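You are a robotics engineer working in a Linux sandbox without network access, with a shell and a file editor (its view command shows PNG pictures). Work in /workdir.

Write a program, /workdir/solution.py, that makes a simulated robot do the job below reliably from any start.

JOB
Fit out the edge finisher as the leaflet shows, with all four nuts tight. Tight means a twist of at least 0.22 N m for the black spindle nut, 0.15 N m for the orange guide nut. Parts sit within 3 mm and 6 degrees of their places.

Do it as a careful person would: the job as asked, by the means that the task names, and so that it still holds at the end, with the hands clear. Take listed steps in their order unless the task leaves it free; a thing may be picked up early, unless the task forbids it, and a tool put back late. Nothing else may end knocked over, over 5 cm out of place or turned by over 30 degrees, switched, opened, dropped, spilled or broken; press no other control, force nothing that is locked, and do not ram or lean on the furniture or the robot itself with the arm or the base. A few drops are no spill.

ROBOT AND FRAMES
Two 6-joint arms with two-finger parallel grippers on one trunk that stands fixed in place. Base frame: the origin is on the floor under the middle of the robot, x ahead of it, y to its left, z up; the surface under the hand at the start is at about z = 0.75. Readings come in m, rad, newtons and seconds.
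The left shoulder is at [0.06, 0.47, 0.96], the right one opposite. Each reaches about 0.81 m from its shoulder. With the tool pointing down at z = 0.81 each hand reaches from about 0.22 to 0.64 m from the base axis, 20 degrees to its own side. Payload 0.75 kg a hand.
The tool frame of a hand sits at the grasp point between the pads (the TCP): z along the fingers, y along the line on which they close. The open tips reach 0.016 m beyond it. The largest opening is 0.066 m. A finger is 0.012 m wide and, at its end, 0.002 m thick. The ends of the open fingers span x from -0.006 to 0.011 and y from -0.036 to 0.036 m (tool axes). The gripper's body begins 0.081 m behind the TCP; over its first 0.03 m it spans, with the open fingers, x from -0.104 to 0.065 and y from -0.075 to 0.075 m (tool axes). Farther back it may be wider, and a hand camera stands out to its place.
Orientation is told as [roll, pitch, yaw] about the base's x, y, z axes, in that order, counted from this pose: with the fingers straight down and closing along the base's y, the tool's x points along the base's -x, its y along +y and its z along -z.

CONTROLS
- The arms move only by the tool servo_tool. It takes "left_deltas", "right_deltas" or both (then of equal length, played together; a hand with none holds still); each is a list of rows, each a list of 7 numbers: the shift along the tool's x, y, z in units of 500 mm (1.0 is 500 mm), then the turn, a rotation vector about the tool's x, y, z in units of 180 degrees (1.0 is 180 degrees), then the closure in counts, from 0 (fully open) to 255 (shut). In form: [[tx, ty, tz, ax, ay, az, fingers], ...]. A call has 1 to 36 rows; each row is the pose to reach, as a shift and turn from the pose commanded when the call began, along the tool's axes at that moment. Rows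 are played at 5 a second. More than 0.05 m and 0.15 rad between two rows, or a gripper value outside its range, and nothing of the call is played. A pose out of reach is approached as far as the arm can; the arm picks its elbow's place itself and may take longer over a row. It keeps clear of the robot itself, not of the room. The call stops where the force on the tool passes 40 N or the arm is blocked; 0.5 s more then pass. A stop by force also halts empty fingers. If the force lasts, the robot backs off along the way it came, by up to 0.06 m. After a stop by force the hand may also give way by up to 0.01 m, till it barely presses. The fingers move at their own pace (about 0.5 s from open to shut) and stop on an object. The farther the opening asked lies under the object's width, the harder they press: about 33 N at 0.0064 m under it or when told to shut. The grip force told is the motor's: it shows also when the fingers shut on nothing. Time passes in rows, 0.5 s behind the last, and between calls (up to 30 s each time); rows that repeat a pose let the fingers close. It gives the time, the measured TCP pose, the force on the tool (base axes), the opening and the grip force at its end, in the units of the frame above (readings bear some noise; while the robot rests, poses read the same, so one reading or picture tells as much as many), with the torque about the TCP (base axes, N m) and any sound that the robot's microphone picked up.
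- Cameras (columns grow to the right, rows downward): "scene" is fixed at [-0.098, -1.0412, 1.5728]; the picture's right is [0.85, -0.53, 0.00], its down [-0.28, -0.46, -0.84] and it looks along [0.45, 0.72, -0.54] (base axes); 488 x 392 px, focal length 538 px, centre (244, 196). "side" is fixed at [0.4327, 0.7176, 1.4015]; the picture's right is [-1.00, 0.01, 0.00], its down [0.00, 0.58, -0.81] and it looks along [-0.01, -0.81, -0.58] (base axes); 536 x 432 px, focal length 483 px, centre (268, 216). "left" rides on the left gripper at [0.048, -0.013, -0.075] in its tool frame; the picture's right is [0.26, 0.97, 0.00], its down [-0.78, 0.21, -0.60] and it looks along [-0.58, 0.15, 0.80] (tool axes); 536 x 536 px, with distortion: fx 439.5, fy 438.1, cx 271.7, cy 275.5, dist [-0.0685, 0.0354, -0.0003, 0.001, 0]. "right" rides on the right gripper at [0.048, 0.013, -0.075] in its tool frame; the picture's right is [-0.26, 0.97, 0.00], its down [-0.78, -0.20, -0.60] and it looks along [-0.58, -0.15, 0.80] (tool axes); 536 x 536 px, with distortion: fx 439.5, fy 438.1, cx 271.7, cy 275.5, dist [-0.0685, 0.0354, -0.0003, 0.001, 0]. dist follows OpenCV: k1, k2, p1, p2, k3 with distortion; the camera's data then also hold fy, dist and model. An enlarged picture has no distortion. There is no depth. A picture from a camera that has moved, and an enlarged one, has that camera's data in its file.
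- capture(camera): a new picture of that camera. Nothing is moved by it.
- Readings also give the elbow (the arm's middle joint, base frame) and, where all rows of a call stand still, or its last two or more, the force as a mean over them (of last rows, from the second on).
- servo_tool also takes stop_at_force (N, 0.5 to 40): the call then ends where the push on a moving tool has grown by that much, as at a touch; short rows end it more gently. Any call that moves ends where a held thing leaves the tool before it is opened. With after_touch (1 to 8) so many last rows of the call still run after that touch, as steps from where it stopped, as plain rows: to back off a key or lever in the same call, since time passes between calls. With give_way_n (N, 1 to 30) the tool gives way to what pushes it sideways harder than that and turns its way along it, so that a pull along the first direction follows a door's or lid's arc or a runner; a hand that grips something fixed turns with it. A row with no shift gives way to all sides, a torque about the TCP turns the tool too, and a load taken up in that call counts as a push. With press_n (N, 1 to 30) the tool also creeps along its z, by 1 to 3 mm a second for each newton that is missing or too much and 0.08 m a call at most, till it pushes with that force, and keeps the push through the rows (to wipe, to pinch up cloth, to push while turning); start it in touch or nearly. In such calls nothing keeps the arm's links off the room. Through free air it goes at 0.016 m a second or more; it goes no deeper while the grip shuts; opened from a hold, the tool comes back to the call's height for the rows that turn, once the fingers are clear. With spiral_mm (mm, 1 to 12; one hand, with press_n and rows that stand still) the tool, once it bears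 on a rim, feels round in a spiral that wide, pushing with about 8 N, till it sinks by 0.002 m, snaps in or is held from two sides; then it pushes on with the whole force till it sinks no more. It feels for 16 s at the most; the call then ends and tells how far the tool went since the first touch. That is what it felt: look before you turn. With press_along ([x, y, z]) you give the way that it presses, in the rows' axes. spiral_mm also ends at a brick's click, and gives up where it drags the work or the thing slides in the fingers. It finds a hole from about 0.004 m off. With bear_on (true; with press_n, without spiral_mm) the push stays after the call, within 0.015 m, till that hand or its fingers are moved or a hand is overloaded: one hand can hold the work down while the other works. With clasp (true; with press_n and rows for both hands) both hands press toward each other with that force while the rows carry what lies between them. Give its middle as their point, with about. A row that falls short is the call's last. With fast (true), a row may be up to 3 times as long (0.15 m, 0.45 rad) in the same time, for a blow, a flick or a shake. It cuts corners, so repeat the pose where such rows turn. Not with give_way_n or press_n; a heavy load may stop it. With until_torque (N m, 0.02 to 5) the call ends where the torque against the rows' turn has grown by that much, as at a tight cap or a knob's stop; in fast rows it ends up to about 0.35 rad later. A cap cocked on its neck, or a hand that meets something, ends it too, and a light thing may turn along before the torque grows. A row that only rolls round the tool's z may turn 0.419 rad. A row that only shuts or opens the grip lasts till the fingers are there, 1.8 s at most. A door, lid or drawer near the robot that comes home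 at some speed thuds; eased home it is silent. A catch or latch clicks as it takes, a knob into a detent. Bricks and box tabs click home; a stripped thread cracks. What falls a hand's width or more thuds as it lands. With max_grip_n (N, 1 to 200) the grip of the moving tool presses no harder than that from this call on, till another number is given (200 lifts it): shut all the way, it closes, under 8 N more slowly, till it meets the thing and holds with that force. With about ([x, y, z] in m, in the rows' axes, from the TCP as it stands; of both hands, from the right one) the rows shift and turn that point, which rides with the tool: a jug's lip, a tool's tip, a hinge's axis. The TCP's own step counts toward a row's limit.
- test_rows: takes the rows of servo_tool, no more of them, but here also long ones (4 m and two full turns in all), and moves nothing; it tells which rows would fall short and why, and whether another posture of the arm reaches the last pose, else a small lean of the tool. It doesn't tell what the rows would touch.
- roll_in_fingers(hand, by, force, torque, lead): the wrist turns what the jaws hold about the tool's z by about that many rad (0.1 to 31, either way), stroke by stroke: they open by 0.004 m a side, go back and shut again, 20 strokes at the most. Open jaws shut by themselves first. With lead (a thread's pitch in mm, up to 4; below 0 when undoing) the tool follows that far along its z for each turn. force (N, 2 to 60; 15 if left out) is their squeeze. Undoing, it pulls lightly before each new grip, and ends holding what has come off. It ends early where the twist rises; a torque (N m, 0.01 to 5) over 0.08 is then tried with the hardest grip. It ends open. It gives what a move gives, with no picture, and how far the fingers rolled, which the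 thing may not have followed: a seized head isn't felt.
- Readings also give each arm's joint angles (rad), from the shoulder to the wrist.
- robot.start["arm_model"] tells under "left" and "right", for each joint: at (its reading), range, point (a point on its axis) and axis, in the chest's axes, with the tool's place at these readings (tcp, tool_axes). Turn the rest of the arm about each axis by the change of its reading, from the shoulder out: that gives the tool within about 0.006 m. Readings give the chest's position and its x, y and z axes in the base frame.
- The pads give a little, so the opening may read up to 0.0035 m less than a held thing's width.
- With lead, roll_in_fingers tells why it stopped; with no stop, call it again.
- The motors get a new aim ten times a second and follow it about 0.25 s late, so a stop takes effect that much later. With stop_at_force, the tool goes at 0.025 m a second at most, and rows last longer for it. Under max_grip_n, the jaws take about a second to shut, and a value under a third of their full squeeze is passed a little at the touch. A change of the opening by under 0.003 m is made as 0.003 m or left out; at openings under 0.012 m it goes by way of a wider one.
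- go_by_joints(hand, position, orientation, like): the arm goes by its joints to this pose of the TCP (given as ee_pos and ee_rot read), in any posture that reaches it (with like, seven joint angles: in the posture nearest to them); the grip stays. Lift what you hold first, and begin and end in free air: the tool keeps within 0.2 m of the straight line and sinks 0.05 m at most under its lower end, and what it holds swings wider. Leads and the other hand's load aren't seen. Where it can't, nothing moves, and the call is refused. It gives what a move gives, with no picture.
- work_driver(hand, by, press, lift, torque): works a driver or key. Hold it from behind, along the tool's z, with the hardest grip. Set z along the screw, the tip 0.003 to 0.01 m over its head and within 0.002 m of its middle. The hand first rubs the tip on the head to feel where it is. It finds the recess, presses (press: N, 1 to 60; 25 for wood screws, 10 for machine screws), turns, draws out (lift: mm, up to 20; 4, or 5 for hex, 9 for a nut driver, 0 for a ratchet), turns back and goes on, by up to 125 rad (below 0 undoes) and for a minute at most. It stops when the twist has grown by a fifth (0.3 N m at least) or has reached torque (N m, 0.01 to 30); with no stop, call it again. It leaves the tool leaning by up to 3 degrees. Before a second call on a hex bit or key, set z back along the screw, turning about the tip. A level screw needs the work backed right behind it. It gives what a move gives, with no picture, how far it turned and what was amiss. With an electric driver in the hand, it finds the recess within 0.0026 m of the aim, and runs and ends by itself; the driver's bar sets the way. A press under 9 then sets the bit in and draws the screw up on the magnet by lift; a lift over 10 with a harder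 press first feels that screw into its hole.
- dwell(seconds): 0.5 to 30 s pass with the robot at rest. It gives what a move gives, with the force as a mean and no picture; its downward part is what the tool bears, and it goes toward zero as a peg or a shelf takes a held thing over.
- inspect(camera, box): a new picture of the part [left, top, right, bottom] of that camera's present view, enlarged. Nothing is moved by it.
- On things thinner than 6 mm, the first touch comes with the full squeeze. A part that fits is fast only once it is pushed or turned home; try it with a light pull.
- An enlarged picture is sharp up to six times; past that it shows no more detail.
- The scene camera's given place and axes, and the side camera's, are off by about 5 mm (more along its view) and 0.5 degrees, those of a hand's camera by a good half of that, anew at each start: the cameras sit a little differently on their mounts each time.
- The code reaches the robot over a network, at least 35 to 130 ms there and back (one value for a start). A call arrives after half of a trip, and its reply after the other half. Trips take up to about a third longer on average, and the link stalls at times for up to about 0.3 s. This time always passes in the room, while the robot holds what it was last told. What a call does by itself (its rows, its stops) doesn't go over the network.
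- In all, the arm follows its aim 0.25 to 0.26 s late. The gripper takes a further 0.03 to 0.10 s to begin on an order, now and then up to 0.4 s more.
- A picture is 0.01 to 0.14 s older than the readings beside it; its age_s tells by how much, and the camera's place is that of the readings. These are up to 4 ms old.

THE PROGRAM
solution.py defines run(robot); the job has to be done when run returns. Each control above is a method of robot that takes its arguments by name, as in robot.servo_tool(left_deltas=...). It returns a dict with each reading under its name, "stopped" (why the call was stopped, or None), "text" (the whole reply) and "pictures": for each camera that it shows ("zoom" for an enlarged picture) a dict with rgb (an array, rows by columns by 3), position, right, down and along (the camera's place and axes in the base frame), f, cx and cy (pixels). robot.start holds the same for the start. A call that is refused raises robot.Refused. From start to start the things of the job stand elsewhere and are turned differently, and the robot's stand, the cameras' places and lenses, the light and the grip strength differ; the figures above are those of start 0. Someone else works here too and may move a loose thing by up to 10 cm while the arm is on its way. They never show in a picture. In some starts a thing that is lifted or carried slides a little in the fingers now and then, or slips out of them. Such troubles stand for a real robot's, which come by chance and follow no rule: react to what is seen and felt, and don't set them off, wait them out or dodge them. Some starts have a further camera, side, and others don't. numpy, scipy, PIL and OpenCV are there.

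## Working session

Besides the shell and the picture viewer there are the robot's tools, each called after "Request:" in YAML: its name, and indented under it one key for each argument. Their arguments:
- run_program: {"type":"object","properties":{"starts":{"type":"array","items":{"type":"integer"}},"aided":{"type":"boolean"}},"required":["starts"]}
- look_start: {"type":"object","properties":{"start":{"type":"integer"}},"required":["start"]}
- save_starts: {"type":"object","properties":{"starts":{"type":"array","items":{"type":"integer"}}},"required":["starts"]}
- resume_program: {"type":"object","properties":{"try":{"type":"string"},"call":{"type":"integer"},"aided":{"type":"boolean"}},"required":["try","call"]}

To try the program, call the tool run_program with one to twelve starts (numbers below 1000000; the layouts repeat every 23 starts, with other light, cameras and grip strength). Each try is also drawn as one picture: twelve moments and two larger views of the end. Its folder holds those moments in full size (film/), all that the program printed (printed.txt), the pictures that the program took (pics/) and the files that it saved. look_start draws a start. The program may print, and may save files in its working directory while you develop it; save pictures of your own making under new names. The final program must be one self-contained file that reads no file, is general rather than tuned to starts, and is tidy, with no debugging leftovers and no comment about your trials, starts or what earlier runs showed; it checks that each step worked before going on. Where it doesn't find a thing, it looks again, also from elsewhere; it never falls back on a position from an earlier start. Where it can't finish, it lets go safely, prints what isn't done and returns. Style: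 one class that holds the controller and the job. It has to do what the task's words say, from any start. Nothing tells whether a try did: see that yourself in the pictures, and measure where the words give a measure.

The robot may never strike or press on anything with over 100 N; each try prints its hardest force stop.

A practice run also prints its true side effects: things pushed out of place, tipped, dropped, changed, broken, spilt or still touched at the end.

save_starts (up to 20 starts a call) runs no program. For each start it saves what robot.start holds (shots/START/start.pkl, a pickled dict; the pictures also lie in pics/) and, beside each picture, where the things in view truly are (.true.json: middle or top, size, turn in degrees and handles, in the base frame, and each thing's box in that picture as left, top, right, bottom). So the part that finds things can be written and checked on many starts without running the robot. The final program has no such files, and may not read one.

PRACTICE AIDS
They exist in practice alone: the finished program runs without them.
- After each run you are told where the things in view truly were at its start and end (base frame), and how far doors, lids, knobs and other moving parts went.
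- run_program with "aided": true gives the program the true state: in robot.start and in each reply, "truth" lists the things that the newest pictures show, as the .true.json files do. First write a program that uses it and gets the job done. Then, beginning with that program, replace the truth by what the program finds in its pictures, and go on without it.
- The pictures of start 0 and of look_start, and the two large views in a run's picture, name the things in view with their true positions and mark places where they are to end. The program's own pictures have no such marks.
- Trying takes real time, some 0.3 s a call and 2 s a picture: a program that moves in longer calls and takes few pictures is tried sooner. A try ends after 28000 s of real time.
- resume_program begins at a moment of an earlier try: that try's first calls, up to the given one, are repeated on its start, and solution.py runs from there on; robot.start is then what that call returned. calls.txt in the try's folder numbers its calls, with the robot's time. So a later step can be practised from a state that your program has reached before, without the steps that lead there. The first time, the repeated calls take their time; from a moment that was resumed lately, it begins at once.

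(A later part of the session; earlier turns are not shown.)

```bash
cd /workdir; cat src/00_head.py src/60_job.py src/90_run.py
```

```text
"""Fit out the edge finisher as its leaflet shows.

Lengths are in mm, angles in rad. Poses are 4 x 4 matrices. "World" is the robot's base frame as the
hand cameras see it. A hand's pose is that of its tip frame: the tool's axes, midway between the
ends of the fingers.
"""
from collections import namedtuple
from functools import partial
from types import SimpleNamespace

import cv2
import numpy as np
from scipy.spatial.transform import Rotation

HANDS = ("left", "right")
JOINTS = [0, 1, 3, 4, 5, 6]            # the entries of a joint reading that move
UP = np.array([0.0, 0.0, 1.0])
TOOL_DOWN = np.diag([-1.0, 1.0, -1.0])
TABLE = 750.0
WRIST = 200.0                          # from the wrist's centre to the tool's grasp point
ARM_LENGTH = 606.0                     # from the shoulder to the wrist's centre
REACH = 600.0                          # farthest that centre is sent from the shoulder
UPPER_ARM_SLOPE = 0.19                 # the shoulder's joint lets the upper arm point no lower
WRIST_BEND = 0.33                      # a straighter wrist would whirl round at the least turn
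TRUNK = 150.0                          # a hand stays ahead of this x
BLOCKED = 14.0                         # fingers that lag this far behind their aim have met something
LOOKOUT_HEIGHT = 1035.0
OPEN = 66.0
TIP = np.array([3.5, 0.0, 16.0])       # the ends of the fingers in the tool frame
FINGER_END = np.array([4.9, 2.2, 0.0]) # the half sizes of the shut fingers' end

# The machine's frame: in the middle of its top plate, x toward its back, y to the left.
PLATE_HEIGHT = 52.0
PLATE = (81.4, 126.6)
BODY = (85.0, 130.0)
POSTS = {                              # x, y, radius, height
    "short spindle": (12.2, 50.0, 5.0, 74.0),
    "long spindle": (12.2, -50.0, 5.0, 94.0),
    "left stud": (-59.8, 95.0, 3.0, 25.6),
    "right stud": (-59.8, -95.0, 3.0, 25.6),
}
ROUND_SOCKET = (58.2, 103.0, 21.7, 13.5)
SQUARE_SOCKET = (60.1, -106.0, 14.7, 16.0)
SITES = {**POSTS, "round socket": ROUND_SOCKET, "square socket": SQUARE_SOCKET, "studs": (-59.8, 0.0, 3.0, 25.6)}
FITTINGS = {                           # x, y, half sizes and top of the room that they are left
    "switch": (-89.0, -98.0, 7.0, 17.0, -12.0),
    "cord": (102.0, 60.0, 18.0, 4.0, -26.0),
}
PITCH = {"black nut": 1.5, "orange nut": 1.0}
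TIGHT = {"black nut": 0.22, "orange nut": 0.15}    # N m
WRIST_FRICTION = 0.06                  # N m; it shows in the readings of the twist

# A part's frame lies in the middle of its underside. Its radius is half its width if it is not round.
# The face of its top ends in a bevel that drops to the rim; the mouth is the radius of its hole at the top.
Shape = namedtuple("Shape", "radius height face rim drop mouth")
PARTS = {
    "collar": Shape(16.0, 9.0, 15.2, 16.0, 0.85, 6.25),
    "drum": Shape(21.4, 42.0, 20.45, 21.38, 1.05, 6.25),
    "burnisher": Shape(23.8, 32.0, 23.0, 24.0, 1.2, 6.25),
    "spacer": Shape(11.0, 12.0, 10.2, 11.0, 0.85, 6.25),
    "felt": Shape(27.0, 18.0, 25.0, 27.0, 2.0, 6.25),
    "black nut": Shape(17.0, 16.0, 16.05, 0.0, 0.0, 5.95),
    "orange nut": Shape(12.5, 16.0, 11.5, 0.0, 0.0, 3.95),
    "jar": Shape(16.5, 40.0, 16.0, 17.0, 1.15, 0.0),
    "wax": Shape(10.0, 55.0, 9.65, 0.0, 0.5, 0.0),
    "guide": Shape(12.0, 12.0, 11.9, 0.0, 0.1, 4.0),
}
GUIDE_HALF_LENGTH = 110.0
GUIDE_HOLE = 95.0
GRIPS = {                              # how far above a part's underside the fingers may end, the best first
    "collar": (2.5,), "drum": (17.0, 26.0, 34.0), "burnisher": (13.0, 24.0), "spacer": (3.5,), "felt": (6.0, 10.0),
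    "black nut": (5.0, 9.0), "orange nut": (5.0, 9.0), "jar": (21.0, 34.0), "wax": (29.0, 43.0), "guide": (3.5,),
}
FULL_GRIP = 200.0                      # N, as a limit on the squeeze
SQUEEZE = {"felt": 7.0}                # the limit for what is soft
LEANS = (0.0, 0.1, 0.2, 0.3, 0.4, 0.5, 0.6, -0.15, -0.3)
RAKE_LEANS = (0.4, 0.6)                # for taking the guide by one end, to push things with the other
STAND_OFF = 7.0                        # how far behind such a thing it is set down
DIRECTIONS = np.arange(24) * np.pi / 12
SLACK = 4.0                            # the least gap between an open finger and a part
EASY = 5.0                             # a grasp that costs more is worth moving the part beforehand

# Colours, counted from that of the table's wood: ranges of log brightness, log red / green, log green / blue.
WOOD = ((-0.9, 0.35), (-0.05, 0.05), (-0.09, 0.09))
BENCH = ((-0.5, 0.15), (-0.24, -0.19), (-0.36, -0.3))
DARK = ((-1.3, -0.4), (-0.22, -0.13), (-0.35, -0.24))
CREAM = ((0.15, 0.7), (-0.2, -0.11), (-0.28, -0.17))
YELLOW = ((-0.7, 0.6), (-0.1, 0.1), (0.2, 0.6))
TINTS = {
    "collar": ((-0.3, 1.0), (-0.24, -0.13), (-0.37, -0.24)),
    "drum": DARK,
    "burnisher": ((-1.1, -0.1), (-0.08, 0.35), (-0.3, -0.09)),
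    "spacer": YELLOW,
    "felt": CREAM,
    "black nut": DARK,
    "orange nut": ((-0.6, 0.2), (0.2, 0.5), (0.1, 0.9)),
    "jar": ((-0.7, 0.2), (-0.8, -0.33), (-1.0, -0.52)),
    "wax": YELLOW,
    "guide": CREAM,
}

# The job: each part with its place in the machine's frame, in the leaflet's order.
Step = namedtuple("Step", "kind site seat")
STEPS = [
    Step("jar", "round socket", 0.0), Step("wax", "square socket", 0.0),
    Step("collar", "short spindle", 0.0), Step("collar", "long spindle", 0.0),
    Step("drum", "short spindle", 9.0), Step("burnisher", "long spindle", 9.0),
    Step("spacer", "long spindle", 41.0),
    Step("felt", "long spindle", 53.0),
    Step("collar", "short spindle", 51.0), Step("collar", "long spindle", 71.0),
    Step("black nut", "short spindle", 60.0), Step("black nut", "long spindle", 80.0),
    Step("guide", "studs", 0.0),
    Step("orange nut", "left stud", 12.0), Step("orange nut", "right stud", 12.0),
]

ATTEMPTS = 6                           # at each step
RESCUES = 16                           # how often parts may be moved to handier places
MAP = (380, 480)                       # half the size of the maps of the table, which lie in the machine's frame


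class Setback(Exception):
    """A step did not work out."""


# ---------------------------------------------------------------------------------------- geometry

def turn(vector):
    return cv2.Rodrigues(np.asarray(vector, float).reshape(3))[0]


def turn_vector(rotation):
    return Rotation.from_matrix(rotation).as_rotvec()


def pose(rotation=None, position=(0, 0, 0)):
    result = np.eye(4)
    result[:3, 3] = position
    if rotation is not None:
        result[:3, :3] = rotation
    return result


def inverse(p):
    return pose(p[:3, :3].T, -p[:3, :3].T @ p[:3, 3])


def apply(p, points):
    return np.asarray(points, float) @ p[:3, :3].T + p[:3, 3]


def shifted(p, shift):
    return pose(p[:3, :3], p[:3, 3] + shift)


def nudge(step):
    """The pose of a small shift and turn, given as six numbers."""
    return pose(turn(step[3:]), step[:3])


def difference(a, b):
    """The shift and turn from a to b, in a's axes."""
    relative = inverse(a) @ b
    return np.r_[relative[:3, 3], turn_vector(relative[:3, :3])]


def between(a, b, share):
    return a @ nudge(difference(a, b) * share)


def steps_between(a, b, shift, angle):
    """How many steps of this size at most lead from one pose to another."""
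    step = difference(a, b)
    return int(max(np.linalg.norm(step[:3]) / shift, np.linalg.norm(step[3:]) / angle)) + 1


def attitude(yaw, lean):
    """Fingers closing level, leaning from straight down toward the direction yaw."""
    return turn(UP * yaw) @ turn([0, -lean, 0]) @ TOOL_DOWN


def wrap(angle, period=2 * np.pi):
    return (angle + period / 2) % period - period / 2


def levelled(p, z):
    """The same place and heading, upright and at this height."""
    return pose(turn(UP * heading(p[:, 0])), (p[0, 3], p[1, 3], z))


def dot(a, b):
    return (a * b).sum(-1)


def heading(vector):
    return float(np.arctan2(vector[1], vector[0]))


def along(angle):
    return np.array([np.cos(angle), np.sin(angle), 0.0])


def lattice(extent, steps):
    """Points that fill a box of these half sizes round the origin."""
    axes = [np.arange(-round(half / step), round(half / step) + 1) * step for half, step in np.broadcast(extent, steps)]
    return np.stack(np.meshgrid(*axes, indexing="ij"), -1).reshape(-1, len(axes))


def segment(a, b, count):
    """Points on a straight edge, with its direction."""
    a, b = np.asarray(a, float), np.asarray(b, float)
    share = (np.arange(count) + 0.5) / count
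    return a + share[:, None] * (b - a), np.tile((b - a) / np.linalg.norm(b - a), (count, 1))


def arc(centre, radius, z, start, end, count):
    """Points on a level arc, with its direction."""
    angle = start + (np.arange(count) + 0.5) / count * (end - start)
    cos, sin = np.cos(angle), np.sin(angle)
    points = np.stack([centre[0] + radius * cos, centre[1] + radius * sin, np.full(count, z)], 1)
    return points, np.stack([-sin, cos, np.zeros(count)], 1)


def cylinder_outline(eye, centre, radius, low, high, count):
    """The near foot, a side, the far rim and the other side of an upright cylinder."""
    offset = eye[:2] - centre[:2]
    middle = heading(offset)
    half = np.arccos(min(radius / max(np.linalg.norm(offset), 1e-6), 0.999))
    first, second = (np.asarray(centre[:2]) + radius * along(middle + s * half)[:2] for s in (1, -1))
    side = max(2, int((high - low) / 4))
    return [arc(centre, radius, low, middle - half, middle + half, count),
            segment([*first, low], [*first, high], side),
            arc(centre, radius, high, middle + half, middle - half + 2 * np.pi, count),
            segment([*second, high], [*second, low], side)]


def box_outline(eye, centre, half, low, high, spacing):
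    """The outline of an upright box, and the near edges of its top."""
    corners = [np.asarray(centre[:2]) + np.multiply(half, s) for s in ((1, -1), (1, 1), (-1, 1), (-1, -1))]
    facing = [(eye[:2] - c) @ along(i * np.pi / 2)[:2] > 0 for i, c in enumerate(corners)]
    outline, creases = [], []
    for i, a in enumerate(corners):
        b = corners[(i + 1) % 4]
        count = max(2, int(np.linalg.norm(b - a) / spacing))
        z, following = (low if facing[k % 4] else high for k in (i, i + 1))
        outline.append(segment([*a, z], [*b, z], count))
        if facing[i]:
            creases.append(segment([*a, high], [*b, high], count))
        if following != z:
            outline.append(segment([*b, z], [*b, following], max(2, int((high - low) / spacing))))
    return outline, creases


def gather(edges):
    """Join (edge, polarity) pairs. Polarity: 1 lighter inside, -1 darker inside, 0 any contrast."""
    return (np.vstack([e[0] for e, _ in edges]), np.vstack([e[1] for e, _ in edges]),
            np.concatenate([np.full(len(e[0]), p) for e, p in edges]))


def hidden(points, eye, centre, radius, low, high):
    """Which points an upright cylinder hides from the eye."""
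    rays = eye - points
    rise = np.where(np.abs(rays[:, 2]) < 1e-6, 1e-6, rays[:, 2])
    first, last = (np.clip((z - points[:, 2]) / rise, 0, 1) for z in (low, high))
    nearest = ((np.asarray(centre[:2]) - points[:, :2]) * rays[:, :2]).sum(1) / ((rays[:, :2] ** 2).sum(1) + 1e-9)
    nearest = np.clip(nearest, first, last)
    gap = np.linalg.norm(points[:, :2] + nearest[:, None] * rays[:, :2] - centre[:2], axis=1)
    return (gap < radius) & (last > first)


def behind_machine(points, eye):
    """Which points the machine's body hides from the eye."""
    rays = eye - points
    rays[np.abs(rays) < 1e-6] = 1e-6
    low, high = ((corner - points) / rays for corner in ((-BODY[0], -BODY[1], -PLATE_HEIGHT), (*BODY, 0)))
    return np.maximum(np.minimum(low, high).max(-1), 0) < np.maximum(low, high).min(-1)


def disc(radius):
    return cv2.getStructuringElement(cv2.MORPH_ELLIPSE, (2 * radius + 1, 2 * radius + 1))


def agreement(tints, ranges):
    """How well colours lie within these ranges, from 0 to 1."""
    low, high = np.transpose(ranges).astype("f4")
    excess = np.maximum(low - tints, tints - high) / np.float32([0.15, 0.04, 0.05])
    return np.clip(1 - excess.max(-1), 0, 1)


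def sample(image, pixels):
    return cv2.remap(image, pixels[..., 0].astype("f4"), pixels[..., 1].astype("f4"), cv2.INTER_LINEAR,
                     borderMode=cv2.BORDER_REPLICATE)



    # ------------------------------------------------------------------------------------------- job

    def check_seat(self, step):
        """See that the part fitted last sits where it belongs; if it is stuck higher up, take it off and fit it again."""
        for _ in range(3):
            part = self.fitted[-1]
            self.lookout(part.way.hand, part, part.way.grasp)
            above = self.gauge(part.way.hand, part, SITES[step.site][3] - step.seat + 8)
            if above is None:
                break
            if above < 2.8:
                return
            self.fitted.pop()
            part.place = shifted(part.place, UP * above)
            self.ask_opening(part.way.hand, part.way.width)
            self.pick_up(part.way.hand, part, part.way.grasp)
            self.insert(part.way, step)
        raise Setback(f"the {step.kind} does not sit at its place on the {step.site}")

    def prepare(self):
        """Move the parts that would be hard to take later on, while the machine still leaves room for that."""
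        while self.rescues < RESCUES and (rescue := next(filter(None, map(self.plan_rescue, self.loose)), None)):
            self.rescues += 1
            try:
                rescue()
            except Setback as setback:
                self.note(setback)
                self.clear_hands()
                self.survey()

    def clear_hands(self):
        """Empty both hands and take them out of the way."""
        for hand, arm in self.arm.items():
            if arm.held and not self.grips(hand, arm.held.kind):
                arm.held = None
            if arm.held:
                self.put_aside(hand)
            elif self.reading[hand + "_grasp_force"] > 3:
                self.set_opening(hand, self.opening(hand) + 2 * SLACK)
        for hand, arm in self.arm.items():
            if not arm.parked:
                self.park(hand)

    def find_on_site(self, step):
        """The step's part, in a list, if it shows on its site."""
        way = min(self.site_berths(step), key=lambda way: way.cost)
        part = SimpleNamespace(kind=step.kind, way=way, place=levelled(way.place, step.seat + 5 * (step.kind in PITCH)))
        self.lookout(way.hand, part, way.grasp)
        above = self.gauge(way.hand, part, SITES[step.site][3] - step.seat + 8, least=0.5)
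        if above is None or part.place[2, 3] + above < step.seat - 3:
            return []
        if step.kind in PITCH:
            part.place[2, 3] += above
        return [part]

    def recover(self, index):
        """After a setback, look anew where the parts are: first on the step's site, then on the table."""
        self.clear_hands()
        released = self.fitted[index:]
        del self.fitted[index:]
        self.fitted += self.find_on_site(STEPS[index])
        if STEPS[index].kind in self.survey() and len(self.fitted) == index:
            self.fitted += released

    def note(self, setback):
        """Tell of a setback, and keep the next attempts off the pose in which it came."""
        print(f"Setback: {setback}.")
        for hand, arm in self.arm.items():
            if not arm.parked:
                arm.troubles = [*arm.troubles[-2:], self.tip_pose(hand)]

    def do_step(self, index):
        step = STEPS[index]
        for attempt in range(ATTEMPTS):
            try:
                if attempt:
                    self.recover(index)
                if attempt or not index:
                    self.prepare()
                if len(self.fitted) == index:
                    self.insert(self.fetch(step.kind, self.site_berths(step)).goal, step)
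                return self.tighten(step) if step.kind in PITCH else self.check_seat(step)
            except Setback as setback:
                self.note(setback)
        raise Setback(f"the {step.kind} could not be fitted to the {step.site}")

    def get_ready(self):
        for hand in HANDS:
            self.park(hand)
        self.find_machine()
        for hand in HANDS:
            self.learn_arm(hand)
        self.survey()

    def run(self):
        done = 0
        try:
            self.get_ready()
            while done < len(STEPS):
                self.do_step(done)
                done += 1
                for arm in self.arm.values():
                    arm.troubles = []
        except (Setback, self.robot.Refused) as setback:
            print(f"Stopped: {setback}.")
        try:
            self.clear_hands()
        except (Setback, self.robot.Refused) as setback:
            print(f"The hands could not be cleared: {setback}.")
        for step in STEPS[done:]:
            print(f"Not done: the {step.kind} on the {step.site}.")
        if done == len(STEPS):
            print("The edge finisher is fitted out and its four nuts are tight.")


def run(robot):
    EdgeFinisherJob(robot).run()
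```

```bash
cd /workdir; cat src/45_plan.py src/40_room.py
```

```text
    # -------------------------------------------------------------------------------------- planning

    @staticmethod
    def grasp(kind, lean, height, ahead=0.0, cant=0.0):
        """The fingers' pose on a part, in its frame. With cant, one finger ends higher than the other."""
        height += 3.4 * abs(np.sin(lean)) - PARTS[kind].radius * abs(cant)
        ahead += min(PARTS[kind].height - height, 12) / 2 * np.tan(lean)
        return pose(turn((cant, 0, 0)) @ attitude(0, lean), (ahead, 0, height))

    def rate(self, hand, width, tips, relief, lift=0.0, load=np.empty((0, 3))):
        """The costs of these poses of the fingers, at this opening and with these points held, and the room that they have."""
        cost = (self.strain(hand, tips) + self.strain(hand, pose(None, UP * lift) @ tips)) / 2
        room, possible = np.zeros(cost.shape), np.isfinite(cost)
        if possible.any():
            room[possible] = self.clearance(relief, tips[possible], np.vstack([self.hand_points(hand, width), load]))
        return np.where(room > 1.5, cost + (np.maximum(10 - room, 0) / 3) ** 2, np.inf), room

    def berths(self, kind, place, relief, lift=50.0, gaps=(0,), grasps=None):
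        """For each hand and grasp, the best way for it to face a part at this place or a small gap above."""
        count, radius = {"wax": 4, "guide": 2}.get(kind, 36), PARTS[kind].radius
        places = np.array([place @ pose(turn(UP * 2 * np.pi * k / count), UP * gap) for gap in gaps for k in range(count)])
        grasps = grasps or [(self.grasp(kind, lean, height), (lean / 0.2) ** 2 / 2 + rank)
                            for lean in LEANS for rank, height in enumerate(GRIPS[kind])]
        tips = self.machine @ places @ np.array([grasp for grasp, _ in grasps])[:, None]
        result = []
        for hand in HANDS:
            costs, rooms = self.rate(hand, 2 * (radius + SLACK), tips, relief, lift)
            for (grasp, effort), cost, room in zip(grasps, costs + np.repeat(gaps, count) / 3, rooms):
                k = cost.argmin()
                result.append(SimpleNamespace(hand=hand, grasp=grasp, place=places[k], cost=cost[k] + effort,
                                              width=2 * (radius + np.clip(SLACK + 0.6 * (room[k] - 4), SLACK, 9))))
        return result

    def site_berths(self, step):
        x, y, _, top = SITES[step.site]
        low = top - 4 if step.kind in PITCH else step.seat
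        return self.berths(step.kind, pose(turn(UP * np.pi / 2), (x, y, low)), self.relief(), top + 12 - low, (0, 5, 10))

    def free_spots(self, kind, relief):
        """Some places on the bare table, near the robot, where a part can stand."""
        taken = (relief > -PLATE_HEIGHT).astype("u1")
        if kind == "guide":
            taken = cv2.dilate(taken, np.ones((1, 2 * int(GUIDE_HALF_LENGTH) - 50), "u1"))
        spots = lattice((80, 400, 0), 10) + (340, 0, TABLE)
        places = apply(inverse(self.machine), spots)
        room = cv2.distanceTransform(1 - taken, cv2.DIST_L2, 5)[self.cells(places)] - PARTS[kind].radius
        score = np.where(room > 16, np.minimum(room, 35) - np.abs(spots[:, 1]) / 10 - np.abs(spots[:, 0] - 300) / 10, -np.inf)
        for _ in range(6):
            best = score.argmax()
            if np.isfinite(score[best]):
                yield pose(turn(UP * np.pi / 2), places[best])
            score[np.linalg.norm(spots - spots[best], axis=1) < 55] = -np.inf

    def plan(self, kind, goals, grasps=None):
        """The cheapest move of a part toward one of these goals: straight there, or to where another grasp can take it on."""
        def cheapest(part, sources, goals, further=0.0):
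            source, goal = min(zip(sources, goals), key=lambda pair: pair[0].cost + pair[1].cost)
            return SimpleNamespace(part=part, source=source, goal=goal, final=not further, cost=source.cost + goal.cost + further)

        relief, parts = self.relief(), [part for part in self.loose if part.kind == kind]
        if not parts:
            raise Setback(f"no {kind} is to be seen")
        plans = [cheapest(part, self.berths(kind, part.place, self.relief(part), grasps=grasps), goals) for part in parts]
        if min(plan.cost for plan in plans) > EASY:
            sources = [(part, self.berths(kind, part.place, self.relief(part))) for part in parts]
            for spot in self.free_spots(kind, relief):
                stops = self.berths(kind, spot, relief)
                onward = cheapest(None, self.berths(kind, spot, relief, grasps=grasps) if grasps else stops, goals)
                plans += [cheapest(*source, stops, onward.cost + EASY) for source in sources]
        best = min(plans, key=lambda plan: plan.cost)
        if np.isinf(best.cost):
            raise Setback(f"there is no room to take the {kind} to where it is needed")
        return best

    def hardship(self, part, place):
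        """What it will cost to take a part from this place when the last turn of its kind has come."""
        last = max(index for index, step in enumerate(STEPS) if step.kind == part.kind)
        parts = [SimpleNamespace(kind=kind, place=pose(turn(UP * np.pi / 2), (*SITES[site][:2], seat))) for kind, site, seat in STEPS[:last]]
        parts += [other for other in self.loose if other.kind in [step.kind for step in STEPS[last + 1:]]]
        return min(way.cost for way in self.berths(part.kind, place, self.relief(part, parts)))

    def pinches(self, part, relief):
        """Ways to take a part that is hard to get at: also by its very top, off its middle and askew."""
        kind = part.kind
        grasps = [(self.grasp(kind, lean, height, ahead, cant), (lean / 0.25) ** 2 / 2 + rank + ahead / 4 + 10 * abs(cant))
                  for lean in np.arange(0, 1.2, 0.03) for rank, height in enumerate(GRIPS[kind])
                  for ahead in ((0, 5, 9) if height > 30 else (0,)) for cant in lattice([0.3 * (height > 30)], 0.1)[:, 0]]
        return self.berths(kind, part.place, relief, grasps=grasps)

    @staticmethod
    def lowest_corner(tip):
        return -np.sign(tip[2, :3].round(6)) * FINGER_END

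    def slides(self, part, place, relief, hand, tips, efforts, angle, width=0, load=np.empty((0, 3))):
        """Ways to slide a part in one direction, with the fingers at one of these poses, to where it is easy to take."""
        def gap(place):
            return min(free[self.cells(centre)] - radius for centre, radius, *_ in self.cylinders(part.kind, place))

        free, costs = cv2.distanceTransform((relief == -PLATE_HEIGHT).astype("u1"), cv2.DIST_L2, 5), efforts
        front, back = (apply(place, (end * GUIDE_HOLE * (part.kind == "guide"), 0, 0)) for end in (1, -1))
        for length in range(0, 201, 20):
            shift = length * along(angle)
            trailing = pose(turn(UP * heading(front + shift - back)), front + shift) @ pose(None, -apply(inverse(place), front))
            if gap(trailing) < min(gap(place), 7) - 1.5:
                return
            costs = np.maximum(costs, efforts + self.rate(hand, width, self.machine @ pose(None, shift) @ tips, relief, 40, load)[0])
            tips, efforts, costs = (values[costs < np.inf] for values in (tips, efforts, costs))
            if not len(tips):
                return
            if length >= 40:
                yield SimpleNamespace(hand=hand, place=place, tip=tips[costs.argmin()], shift=shift,
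                                      cost=costs.min() + length / 80 + self.hardship(part, trailing))

    def drags(self, part, relief):
        """Ways to pull a part with a corner of the shut fingers in its hole. A tall part would tip."""
        shape = PARTS[part.kind]
        if not shape.mouth or shape.height > 1.5 * shape.radius:
            return
        hole = np.array([GUIDE_HOLE * (part.kind == "guide"), 0, shape.height - 3])
        angles = np.array([(yaw, lean, roll) for yaw in np.arange(0, 6.25, 0.1)
                           for lean in np.arange(0.35, 1.06, 0.05) for roll in (-1, -0.5, 0, 0.5, 1)])
        grasps = [pose(attitude(yaw, lean) @ turn(UP * roll), hole) for yaw, lean, roll in angles]
        grasps = np.array([grasp @ pose(None, -self.lowest_corner(grasp)) for grasp in grasps])
        efforts = (np.maximum(angles[:, 1] - 0.6, 0) / 0.15) ** 2 + np.abs(angles[:, 2])
        for place in (part.place, part.place @ pose(turn(UP * np.pi)))[:1 + (part.kind == "guide")]:
            for hand in HANDS:
                best = (self.rate(hand, 0, self.machine @ place @ grasps, relief, 40)[0] + efforts).argsort()[:30]
                for angle in DIRECTIONS:
                    yield from self.slides(part, place, relief, hand, place @ grasps[best], efforts[best], angle)

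    def rake_grasps(self):
        return [(self.grasp("guide", lean, GRIPS["guide"][0], 22 - GUIDE_HALF_LENGTH), 0) for lean in RAKE_LEANS]

    @staticmethod
    def rods(kind):
        """Poses of the guide in which its end, or for a low part a side near that, is about to push along x; their costs."""
        radius, height = PARTS[kind][:2]
        end = lattice((12, 12, 6), 1.0) + (GUIDE_HALF_LENGTH - 12, 0, 6)
        rods, efforts = [], []
        for face in [np.eye(3)] + [turn((0, np.pi / 2, 0)) @ turn((k * np.pi / 2, 0, 0)) for k in range(4) if height < 20]:
            for slope, spin in lattice((0.2, 1.2), (0.1, 0.15)) + (0.5, 0):
                rotation = turn((0, slope, 0)) @ turn((spin, 0, 0)) @ face
                points = end @ rotation.T
                lift = np.clip(height - 12, 1.5, 3.5) - points[:, 2].min()
                points = points[points[:, 2] + lift < height]
                touch = points[points[:, 0] > points[:, 0].max() - 0.7].mean(0)
                for aside in (-3.5, 0, 3.5):
                    rods.append(pose(rotation, (-radius - STAND_OFF - touch[0], aside - touch[1], lift)))
                    efforts.append(abs(aside) / 3 + 2 * (face[0, 0] < 0.5) + spin ** 2)
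        return np.array(rods), np.array(efforts)

    def rakes(self, part, relief):
        """For each hand and grasp of the guide, the best way to push a part with it."""
        rods, efforts = self.rods(part.kind)
        outline = lattice((GUIDE_HALF_LENGTH, 12, 6), (10, 6, 6)) + 6 * UP
        for hand in HANDS:
            for grasp, _ in self.rake_grasps():
                ways = [SimpleNamespace(cost=np.inf)]
                for angle in DIRECTIONS:
                    tips = pose(turn(UP * angle), part.place[:3, 3]) @ rods @ grasp
                    ways += self.slides(part, part.place, relief, hand, tips, efforts, angle, 24, apply(inverse(grasp), outline))
                yield min(ways, key=lambda way: way.cost)

    def way_out(self, part, relief):
        """The cost of the best way to move a part that is hard to get at, and the action for it."""
        options = [(way.cost, partial(self.pinch, part, way)) for way in self.pinches(part, relief)]
        options += [(way.cost, partial(self.drag, part, way)) for way in self.drags(part, relief)]
        if min(cost for cost, _ in options) > 2 * EASY and part.kind != "guide":
            ways = list(self.rakes(part, relief))
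            options.append((min(way.cost for way in ways) + EASY, partial(self.rake, part, ways)))
        return min(options, key=lambda option: option[0])

    def plan_rescue(self, part):
        """What to do now if a part would be hard to take later on: move it, or first a neighbour that is in the way."""
        hardship = self.hardship(part, part.place)
        if hardship < EASY + 2:
            return None
        cost, rescue = self.way_out(part, self.relief(part))
        nearest = sorted(self.loose, key=lambda other: np.linalg.norm((other.place - part.place)[:2, 3]))
        for count in range(1, min(len(nearest), 4)) if min(cost, hardship) > 3 * EASY else ():
            if self.way_out(part, self.relief(parts=self.fitted + nearest[count + 1:]))[0] < min(cost, hardship) - EASY:
                way = min(self.pinches(nearest[count], self.relief(nearest[count])), key=lambda way: way.cost)
                if way.cost < np.inf:
                    return partial(self.pinch, nearest[count], way)
        return rescue if cost < hardship - 1 else None

    def plan_strokes(self, nut, seat):
        """The hand, its grasp and the falling run of yaws that turn a nut farthest in one stroke."""
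        relief, options = self.relief(nut), []
        seated = pose(None, (*nut.place[:2, 3], seat))
        for hand, arm in self.arm.items():
            yaws = heading(apply(inverse(self.machine), arm.shoulder) * -1 + seated[:3, 3]) + np.arange(2.4, -2.45, -0.1)
            for lean in (0.0, 0.1, 0.2, 0.3, 0.4, 0.5):
                grasp = self.grasp(nut.kind, lean, GRIPS[nut.kind][0])
                tips = np.array([self.machine @ seated @ pose(turn(UP * yaw)) @ grasp for yaw in yaws])
                cost, room = self.rate(hand, 2 * (PARTS[nut.kind].radius + SLACK), tips, relief, nut.place[2, 3] - seat)
                good = np.r_[False, (cost < 7) & (room > 4), False]
                for first, last in np.flatnonzero(np.diff(good)).reshape(-1, 2):
                    options.append(SimpleNamespace(hand=hand, grasp=grasp, yaws=yaws[first:last],
                                                   worth=(last - first - 1) * (1 - 1.2 * lean) / (1 + cost[first:last].mean() / 8)))
        if not options:
            raise Setback(f"there is no room to turn the {nut.kind}")
        return max(options, key=lambda option: option.worth)

    # ---------------------------------------------------------------------------- room for the hands

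    def footprint(self, place, size):
        """The map's cells under a round thing of this radius, or under a box of these half sizes."""
        cells = lattice([np.linalg.norm(size) + 1] * 2, 1.0) + np.rint(place[:2, 3])
        offsets = (cells - place[:2, 3]) @ place[:2, :2]
        inside = (np.abs(offsets) <= size).all(1) if np.ndim(size) else np.linalg.norm(offsets, axis=1) <= size
        return self.cells(cells[inside])

    @staticmethod
    def cells(points):
        index = np.clip(np.rint(points[..., :2]) + MAP, 0, np.multiply(MAP, 2)).astype(int)
        return index[..., 0], index[..., 1]

    def relief(self, without=None, parts=None):
        """A map, with cells of 1 mm, of how high things stand in the machine's frame."""
        things = [(pose(), BODY, 0)] + [(pose(None, (x, y, 0)), size, top) for x, y, *size, top in FITTINGS.values()]
        things += [(pose(None, (x, y, 0)), (size, size) if site == "square socket" else size, top)
                   for site, (x, y, size, top) in SITES.items() if site != "studs"]
        for part in self.fitted + self.loose if parts is None else parts:
            if part is not without:
                radius, height = PARTS[part.kind][:2]
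                size = {"wax": (radius, radius), "guide": (GUIDE_HALF_LENGTH, radius)}.get(part.kind, radius)
                things.append((part.place, size, part.place[2, 3] + height))
        heights = self.clutter.copy()
        for place, size, top in things:
            cells = self.footprint(place, size)
            heights[cells] = np.maximum(heights[cells], top)
        return heights

    def hand_points(self, hand, width):
        """Points on the fingers, the rail, the camera, the housing across from it and the wrist, in the tip frame."""
        points = []
        for side in (1, -1):
            for rise in (0, 3, 7, 12, 17, 22, 27, 32, 37, 42, 47, 52, 58, 64, 72, 80):
                corners = self.finger_corners(width, side, min(rise, 66)) - UP * max(rise - 66, 0)
                points += [corners, (corners + np.roll(corners, 1, 0)) / 2]
        points += [lattice((26, 78, 0), 13) + (-2, 0, -89), lattice((39, 78, 0), 13) + (-6, 0, -125),
                   lattice((10, 10, 10), 10) + (46, -13 * self.arm[hand].side, -96),
                   lattice((26, 26, 0), 13) + (-88, 0, -110), lattice((0, 26, 13), 13) + (-120, 0, -140),
                   lattice((45, 45, 0), 15) + (-4, 0, -165), lattice((45, 45, 0), 15) + (-4, 0, -215)]
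        return np.vstack(points)

    def clearance(self, relief, tips, points):
        """For each pose of the fingers, how far to the side these points stay from all that is as high as they."""
        relative = (inverse(self.machine) @ tips).astype("f4")
        spots = points.astype("f4") @ relative[:, :3, :3].transpose(0, 2, 1) + relative[:, None, :3, 3]
        caution = np.maximum(-0.04 * points[:, 2], 0)
        rows, columns = self.cells(spots)
        top, left = max(rows.min() - 25, 0), max(columns.min() - 25, 0)
        patch = relief[top:rows.max() + 25, left:columns.max() + 25]
        levels = np.unique(patch)
        room = [cv2.distanceTransform((patch < level).astype("u1"), cv2.DIST_L2, 5) for level in [*levels, np.inf]]
        above = np.searchsorted(levels, spots[..., 2] - caution)
        return np.minimum(np.array(room)[above, rows - top, columns - left] - caution, 20).min(1)

    def posture(self, hand, tips):
        """For poses of the fingers: the arm's stretch, the upper arm's slope and the wrist's swivel, bend and roll."""
        wrist = self.stretch(self.arm[hand], tips)
        level, distance = np.linalg.norm(wrist[..., :2], axis=-1), np.linalg.norm(wrist, axis=-1)
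        slope, elbow = np.arctan2(wrist[..., 2], level), np.arccos(np.minimum(distance / ARM_LENGTH, 1))
        forearm = wrist * (1, 1, 0) * (np.cos(slope - elbow) / level)[..., None] + np.sin(slope - elbow)[..., None] * UP
        x, y, z = (tips[..., :3, axis] for axis in range(3))
        side, hinge = np.cross(UP, forearm), np.cross(forearm, z)
        return (distance, slope + elbow, np.arctan2(dot(z, side), dot(hinge, side)),
                np.arccos(np.clip(dot(z, forearm), -1, 1)), np.arctan2(-dot(hinge, x), dot(hinge, y)))

    def strain(self, hand, tips):
        """How awkward poses of the fingers are, also for being near one that brought trouble: infinite if out of reach."""
        distance, slope, swivel, bend, roll = self.posture(hand, tips)
        cost = (roll / 1.7) ** 2 + (swivel / 1.1) ** 4
        possible = (distance > 180) & (np.abs(roll) < 2.5) & (np.abs(swivel) < 1.5)
        for room, ample, worst in ((REACH - 2 - distance, 28, 3), (self.room_to_trunk(tips) - 1, 30, 6),
                                   (slope - UPPER_ARM_SLOPE, 0.06, 4), (bend - WRIST_BEND, 0.27, 3.2)):
            cost, possible = cost + worst * np.maximum(1 - room / ample, 0) ** 2, possible & (room > 0)
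        for trouble in self.arm[hand].troubles:
            cost = cost + 3 * np.exp(-(((tips - trouble) / (0.6, 0.6, 0.6, 60)) ** 2).sum((-2, -1)))
        return np.where(possible, cost, np.inf)

    def bearing(self, hand, tip):
        """The way the hand faces, counted on past a half turn as the arm's joints do."""
        *_, swivel, bend, roll = self.posture(hand, tip)
        return heading(self.stretch(self.arm[hand], tip)) + roll - swivel * np.cos(bend)

    def travel(self, hand, goal, exactly=True):
        """Go up, across and down to a pose, as high as the things on the way ask for; unless exactly, stay that high."""
        arm = self.arm[hand]
        for other in HANDS:
            if other != hand and not self.arm[other].parked:
                self.park(other)
        start = self.tip_pose(hand)
        if np.linalg.norm((goal - start)[:2, 3]) < 10 and np.linalg.norm(difference(start, goal)[3:]) < 0.08:
            return self.move(hand, [goal], 15)
        swing = self.bearing(hand, goal) - self.bearing(hand, start)
        unswung = pose(turn(-UP * swing) @ goal[:3, :3], goal[:3, 3])
        step = difference(start, unswung)
        count = int(max(np.linalg.norm((goal - start)[:2, 3]) / 30, (abs(swing) + np.linalg.norm(step[3:])) / 0.11)) + 2
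        path = [between(start, unswung, share) for share in np.linspace(0, 1, count)]
        path = [pose(turn(UP * swing * k / (count - 1)) @ tip[:3, :3], tip[:3, 3]) for k, tip in enumerate(path)]

        points = self.hand_points(hand, OPEN)
        if arm.held:
            rims = [arc(centre, radius, 0, 0, 2 * np.pi, 8)[0] for centre, radius, *_ in self.cylinders(arm.held.kind, pose())]
            points = np.vstack([points, apply(arm.held.pose, np.vstack(rims))])
        floor = np.maximum(cv2.dilate(self.relief(), np.ones((37, 37), "u1")), 0) + 14
        heights = []
        for tip in path:
            for _ in range(3):
                spots = apply(inverse(self.machine) @ self.within_reach(arm, tip), points)
                tip = shifted(tip, UP * max((floor[self.cells(spots)] - spots[:, 2]).max(), 0))
            heights.append(tip[2, 3])
        apart = np.abs(np.subtract.outer(*[np.arange(count)] * 2))
        heights = (np.array(heights) - 20 * np.maximum(apart - 1, 0)).max(1)
        path = [shifted(tip, UP * (height - tip[2, 3])) for tip, height in zip(path, heights)]

        legs = [(path[:1], 20)] if heights[0] > start[2, 3] + 5 else []
        legs += [(path[1:], 40)] + ([([goal], 15)] if exactly and heights[-1] > goal[2, 3] + 1 else [])
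        for tips, pace in legs:
            self.move(hand, tips, pace)

    def move(self, hand, tips, pace):
        """A move through free air."""
        stopped = self.follow(hand, tips, pace)
        if stopped or np.linalg.norm((self.tip_pose(hand) - self.within_reach(self.arm[hand], tips[-1]))[:3, 3]) > 35:
            raise Setback(f"the {hand} arm did not get where it was sent ({stopped or 'blocked'})")

    def park(self, hand):
        arm = self.arm[hand]
        home = pose(attitude(0, 0), arm.shoulder + (220, 0, 60))
        if self.tip_pose(hand)[2, 3] > LOOKOUT_HEIGHT - 60 or self.machine is None:
            self.follow(hand, [home])
        else:
            arm.parked = True
            self.travel(hand, home)
        arm.parked = True
```

```bash
cd /workdir; cat src/10_arm.py; cat dev/x10.py; cat dev/res.sh
```

```text
class EdgeFinisherJob:
    """The controller of both arms and the job that they do."""

    def __init__(self, robot):
        self.robot = robot
        self.reading = robot.start
        self.arm = {hand: self.describe_arm(hand) for hand in HANDS}
        self.machine = None
        self.sightings = []            # pictures of the machine, for the calibration
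        self.fitted = []               # the parts that are on the machine
        self.loose = []                # the parts that lie about
        self.rescues = 0
        self.clutter = np.full(np.multiply(MAP, 2) + 1, -PLATE_HEIGHT, "f4")     # the height of other things

    # ------------------------------------------------------------------------------------ kinematics

    def describe_arm(self, hand):
        model = self.robot.start["arm_model"][hand]
        chest = 1000 * np.array(self.robot.start["chest position"])
        axes = np.array(model["axis"])[JOINTS]
        points = 1000 * np.array(model["point"])[JOINTS] + chest
        tool = pose(Rotation.from_matrix(np.array(model["tool_axes"]).T).as_matrix(),
                    1000 * np.array(model["tcp"]) + chest)
        mount = inverse(self.read_tool(hand)) @ self.given_pose(self.robot.start["pictures"][hand])
        arm = SimpleNamespace(
            axes=axes / np.linalg.norm(axes, axis=1)[:, None], points=points, tool=tool,
            at=np.array(model["at"])[JOINTS], limits=np.array(model["range"])[JOINTS], shoulder=points[1],
            side=1 if hand == "left" else -1, mount=mount, tip=inverse(mount) @ pose(None, TIP),
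            errors=np.zeros(17), lead=np.zeros(6), reviews=0, closure=0, held=None, parked=False, troubles=[])
        arm.aim = self.aim_for(arm, arm.at, arm.lead)
        return arm

    @staticmethod
    def forward(arm, angles):
        """The tool's pose as the motors tell it, and the joints' axes and points on them."""
        moved, axes, points = np.eye(4), np.empty((6, 3)), np.empty((6, 3))
        for i in range(6):
            axes[i], points[i] = moved[:3, :3] @ arm.axes[i], apply(moved, arm.points[i])
            rotation = turn(arm.axes[i] * (angles[i] - arm.at[i]))
            moved = moved @ pose(rotation, arm.points[i] - rotation @ arm.points[i])
        return moved @ arm.tool, axes, points

    def jacobian(self, arm, angles):
        tool, axes, points = self.forward(arm, angles)
        return tool, np.vstack([np.cross(axes, tool[:3, 3] - points).T, axes.T])

    def solve(self, arm, target, angles):
        """The joint angles for a tool pose, nearest to the given ones."""
        scale = np.array([1, 1, 1, WRIST, WRIST, WRIST])
        for _ in range(40):
            tool, jacobian = self.jacobian(arm, angles)
            error = scale * np.r_[target[:3, 3] - tool[:3, 3], turn_vector(target[:3, :3] @ tool[:3, :3].T)]
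            if np.abs(error).max() < 0.01:
                break
            jacobian = jacobian * scale[:, None]
            step = np.linalg.solve(jacobian.T @ jacobian + np.eye(6), jacobian.T @ error)
            angles = angles + step * min(1.0, 0.3 / np.abs(step).max())
            angles[2] = max(angles[2], 0.25)
        return angles

    def read_tool(self, hand):
        rotation = Rotation.from_euler("xyz", self.reading[hand + "_ee_rot"]).as_matrix() @ TOOL_DOWN
        return pose(rotation, 1000 * np.array(self.reading[hand + "_ee_pos"]))

    def read_angles(self, hand):
        return self.solve(self.arm[hand], self.read_tool(hand), np.array(self.reading[hand + "_joint angles"])[JOINTS])

    def opening(self, hand):
        return 1000 * self.reading[hand + "_grip_width"]

    def deviation(self, arm, angles):
        """What turns a pose told by the motors into the true one: the base's shift and tilt, the joints' offsets."""
        _, axes, points = self.forward(arm, angles)
        result = pose(None, arm.errors[:3])
        for axis, point, error in zip([(1, 0, 0), (0, 1, 0), *axes], [points[0], points[0], *points], arm.errors[3:11]):
            rotation = turn(np.multiply(axis, error))
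            result = result @ pose(rotation, point - rotation @ point)
        return result

    def camera_pose(self, arm, tool, angles):
        return self.deviation(arm, angles) @ tool @ arm.mount @ nudge(arm.errors[11:])

    def tip_pose(self, hand):
        arm = self.arm[hand]
        return self.camera_pose(arm, self.read_tool(hand), self.read_angles(hand)) @ arm.tip

    def angles_for(self, arm, tip, angles):
        """The joint readings at which the fingers truly have this pose, or the nearest within reach."""
        tool = self.within_reach(arm, tip) @ self.tool_in_tip(arm)
        for _ in range(2):
            angles = self.solve(arm, inverse(self.deviation(arm, angles)) @ tool, angles)
        return angles

    @staticmethod
    def tool_in_tip(arm):
        return inverse(arm.mount @ nudge(arm.errors[11:]) @ arm.tip)

    def stretch(self, arm, tips):
        """From the shoulder to the wrist's centre, for one or many poses of the fingers."""
        wrist = self.tool_in_tip(arm) @ (0, 0, -WRIST, 1)
        return (tips @ wrist)[..., :3] - arm.shoulder - arm.errors[:3]

    @staticmethod
    def room_to_trunk(tips):
        hull = np.array([(x, y, z, 1) for x in (-108, 62) for y in (-75, 75) for z in (-97, -235)])
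        return (tips[..., 0, :] @ hull.T).min(-1) - TRUNK

    def within_reach(self, arm, tip, margin=0.0):
        """The nearest pose of the fingers at this height that the arm can take."""
        wrist = self.stretch(arm, tip)
        room = np.sqrt(max((REACH - margin) ** 2 - wrist[2] ** 2, 1.0)) / np.linalg.norm(wrist[:2])
        tip = shifted(tip, np.r_[wrist[:2] * min(room - 1, 0), 0])
        return shifted(tip, (max(margin - self.room_to_trunk(tip), 0), 0, 0))

    # ---------------------------------------------------------------------------------------- motion

    def friction(self, arm, angles):
        """How far each joint's aim lies from it at rest, and the half width of its dead band."""
        stretch = np.linalg.norm((self.forward(arm, angles)[2][4] - arm.shoulder)[:2]) / 1000
        return (np.array([0, -0.058 * stretch, -0.006, 0, 0, 0]),
                np.array([0.0026, 0.006 + 0.029 * stretch, 0.0075, 0.002, 0.004, 0.003]))

    def aim_for(self, arm, angles, lead):
        """The aim at which the joints rest at these angles; lead tells where each is in its dead band, from -1 to 1."""
        sag, band = self.friction(arm, angles)
        return self.forward(arm, np.clip(angles + sag + band * lead, arm.limits[:, 0] + 0.05, arm.limits[:, 1] - 0.05))[0]

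    def call(self, name, **arguments):
        reply = getattr(self.robot, name)(**arguments)
        if "left_ee_pos" in reply:
            self.reading = reply
        return reply

    def play(self, hand, aims, **options):
        """Send a hand's aim through these poses and keep track of it. Tells why it was stopped, if it was."""
        arm = self.arm[hand]
        for first in range(0, len(aims), 36):
            steps = [difference(arm.aim, aim) for aim in aims[first:first + 36]]
            rows = [[*(step[:3] / 500).tolist(), *(step[3:] / np.pi).tolist(), arm.closure] for step in steps]
            reply = self.call("servo_tool", **{hand + "_deltas": rows}, **options)
            stopped = reply["stopped"] or next((name for name in reply if "out of reach" in name), None)
            if stopped:
                arm.lead, arm.reviews = np.zeros(6), 0
                arm.aim = self.aim_for(arm, self.read_angles(hand), arm.lead)
                return stopped
            arm.aim = arm.aim @ nudge(steps[-1])
        return None

    def follow(self, hand, tips, pace=40.0, free=True, **options):
        """Move the fingers through these poses, by pace per row, with the joints' friction allowed for."""
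        arm = self.arm[hand]
        arm.parked = False
        angles, last, aims = self.read_angles(hand), self.tip_pose(hand), [arm.aim]
        for tip in tips:
            count = steps_between(last, tip, pace, pace / 330)
            for k in range(count):
                following = self.angles_for(arm, between(last, tip, (k + 1) / count), angles)
                arm.lead, angles = np.clip(arm.lead + (following - angles) / 0.0015, -1, 1), following
                start, end = aims[-1], self.aim_for(arm, angles, arm.lead)
                rows = steps_between(start, end, 45, 0.135)
                aims += [between(start, end, (row + 1) / rows) for row in range(rows)]
            last = tip
        stopped = self.play(hand, aims[1:] + aims[-1:], **options)
        if free and not stopped:
            arm.reviews = min(arm.reviews + 1, 7)
            arm.aim = between(arm.aim, self.aim_for(arm, self.read_angles(hand), arm.lead), 1 / arm.reviews)
        return stopped

    def trim(self, hand, shift):
        """A small shift of the fingers, by the shift of the aim that comes nearest to it through the dead bands."""
        arm = self.arm[hand]
        angles = self.read_angles(hand)
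        sag, band = self.friction(arm, angles)
        tool, jacobian = self.jacobian(arm, angles)
        motion = jacobian[:3] + np.cross(jacobian[3:].T, tool[:3, :3] @ TIP).T
        response = np.linalg.inv(self.jacobian(arm, angles + sag + band * arm.lead)[1])[:, :3]
        best = np.asarray(shift, float)
        for size in ((6, 6, 14), (1.5, 1.5, 4), (0.3, 0.3, 1)):
            tries = best + lattice((1, 1, 1), 1 / 6) * size
            lead = band * arm.lead + tries @ response.T
            moved = (lead - np.clip(lead, -band, band)) @ motion.T
            best = tries[((((moved - shift) * (1, 1, 0.4)) ** 2).sum(1) + 0.002 * (tries ** 2).sum(1)).argmin()]
        stopped = self.play(hand, [shifted(arm.aim, best)] * 2)
        if not stopped:
            moved = (self.read_angles(hand) - angles) / band
            arm.lead = np.clip(arm.lead + response @ best / band - moved, -1, 1)
            arm.lead += (np.sign(moved) - arm.lead) * np.minimum(np.abs(moved), 1)
        return stopped

    def overtravel(self, hand):
        """How far the aim lies off the fingers beyond what sag and friction account for."""
        arm = self.arm[hand]
        angles = self.read_angles(hand)
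        sag, band = self.friction(arm, angles)
        lag = self.solve(arm, arm.aim, angles) - angles - sag
        return self.jacobian(arm, angles)[1][:3] @ (lag - np.clip(lag, -band, band))

    def settle(self, hand, tip, point=(0, 0, 0), level=0.5, height=1.5, angle=0.02):
        """Bring a point that rides with the fingers to where it is in the pose tip. Tells what is missing.

        Each move scatters by about a millimetre, so the limits widen as the attempts go on.
        """
        first = self.overtravel(hand)
        for attempt in range(24):
            now = self.tip_pose(hand)
            error, slack = apply(tip, point) - apply(now, point), 1 + (attempt / 9) ** 2
            askew = np.linalg.norm(difference(now, tip)[3:])
            if attempt < 3 and (askew > angle or np.linalg.norm(error[:2]) > 4 or abs(error[2]) > 5 + height):
                stopped = self.follow(hand, [tip], pace=10)
            elif np.linalg.norm(error[:2]) > level * slack or abs(error[2]) > height * slack ** 0.5:
                stopped = self.trim(hand, np.clip(0.85 * error, -4, 4))
            else:
                break
            if stopped or np.linalg.norm(self.overtravel(hand) - first) > BLOCKED:
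                break
        return apply(tip, point) - apply(self.tip_pose(hand), point)

    def sink(self, hand, goal, point, push=7.0, guided=np.inf):
        """Lower a point that rides with the fingers to the goal, and tell how far above it stays.

        It is not steered on the last, guided part of its way.
        """
        limit, sidesteps, left = np.clip(self.overtravel(hand)[2], -BLOCKED / 2, 0) - push, 4, []
        for _ in range(30):
            error = goal - apply(self.tip_pose(hand), point)
            if error[2] > -0.8 or self.overtravel(hand)[2] < limit or (len(left) > 4 and left[-5] + error[2] < 0.6):
                break
            shift = np.r_[np.clip(0.85 * error[:2], -2, 2) * (-error[2] > guided), 0]
            if sidesteps and np.linalg.norm(shift) > 0.8:
                sidesteps -= 1
            else:
                left.append(-error[2])
                shift[2] = max(error[2], -2.5)
            if self.trim(hand, shift):
                break
        return apply(self.tip_pose(hand), point)[2] - goal[2]

    def ask_opening(self, hand, width):
        """The fingers go to this opening during the next move."""
        self.arm[hand].closure = int(np.clip(round(255 * (1 - width / OPEN)), 0, 255))

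    def set_opening(self, hand, width, **options):
        self.ask_opening(hand, width)
        self.play(hand, [self.arm[hand].aim] * 2, **options)

_print=print
def print(*a,**k): _print(*a,**(k or dict(file=_F,flush=True)))
def experiment(j,rec):
    trace(j)
    C=EdgeFinisherJob;ds=C.do_step;gr=C.get_ready;n0=len(j.fitted)
    def do_step(s,i):
        if i<n0: return
        ds(s,i);SAVE(s,'mid%d.pkl'%len(s.fitted))
    def get_ready(s):
        if not RESUME: gr(s);SAVE(s)
    C.do_step=do_step;C.get_ready=get_ready
    j.run()
#!/bin/bash
# usage: res.sh RUNDIRNAME midN.pkl [experiment file]   (RUNDIRNAME=none for a fresh run)
cd /workdir
X=${3:-dev/x10.py}
if [ "$1" = none ]; then echo "RESUME=None;BASE=0" > /tmp/res.py
else
C=$(grep "SAVED $2 at call" runs/$1/o.txt | tail -1 | awk '{print $NF}')
C=${CALL:-$C}
S=${1##*_start}
L=$(ls -d runs/*_start$S | while read d; do grep -q "^RESUME=None" <(grep "^RESUME=" $d/solution.py 2>/dev/null | tail -1) && [ -f $d/log.pkl ] && echo $d; done | tail -1)
echo "RESUME='/workdir/runs/$1/$2';RESUME0='/workdir/$L/log.pkl';BASE=$C" > /tmp/res.py
cat /tmp/res.py
fi
dev/mk.sh /tmp/res.py $X
```

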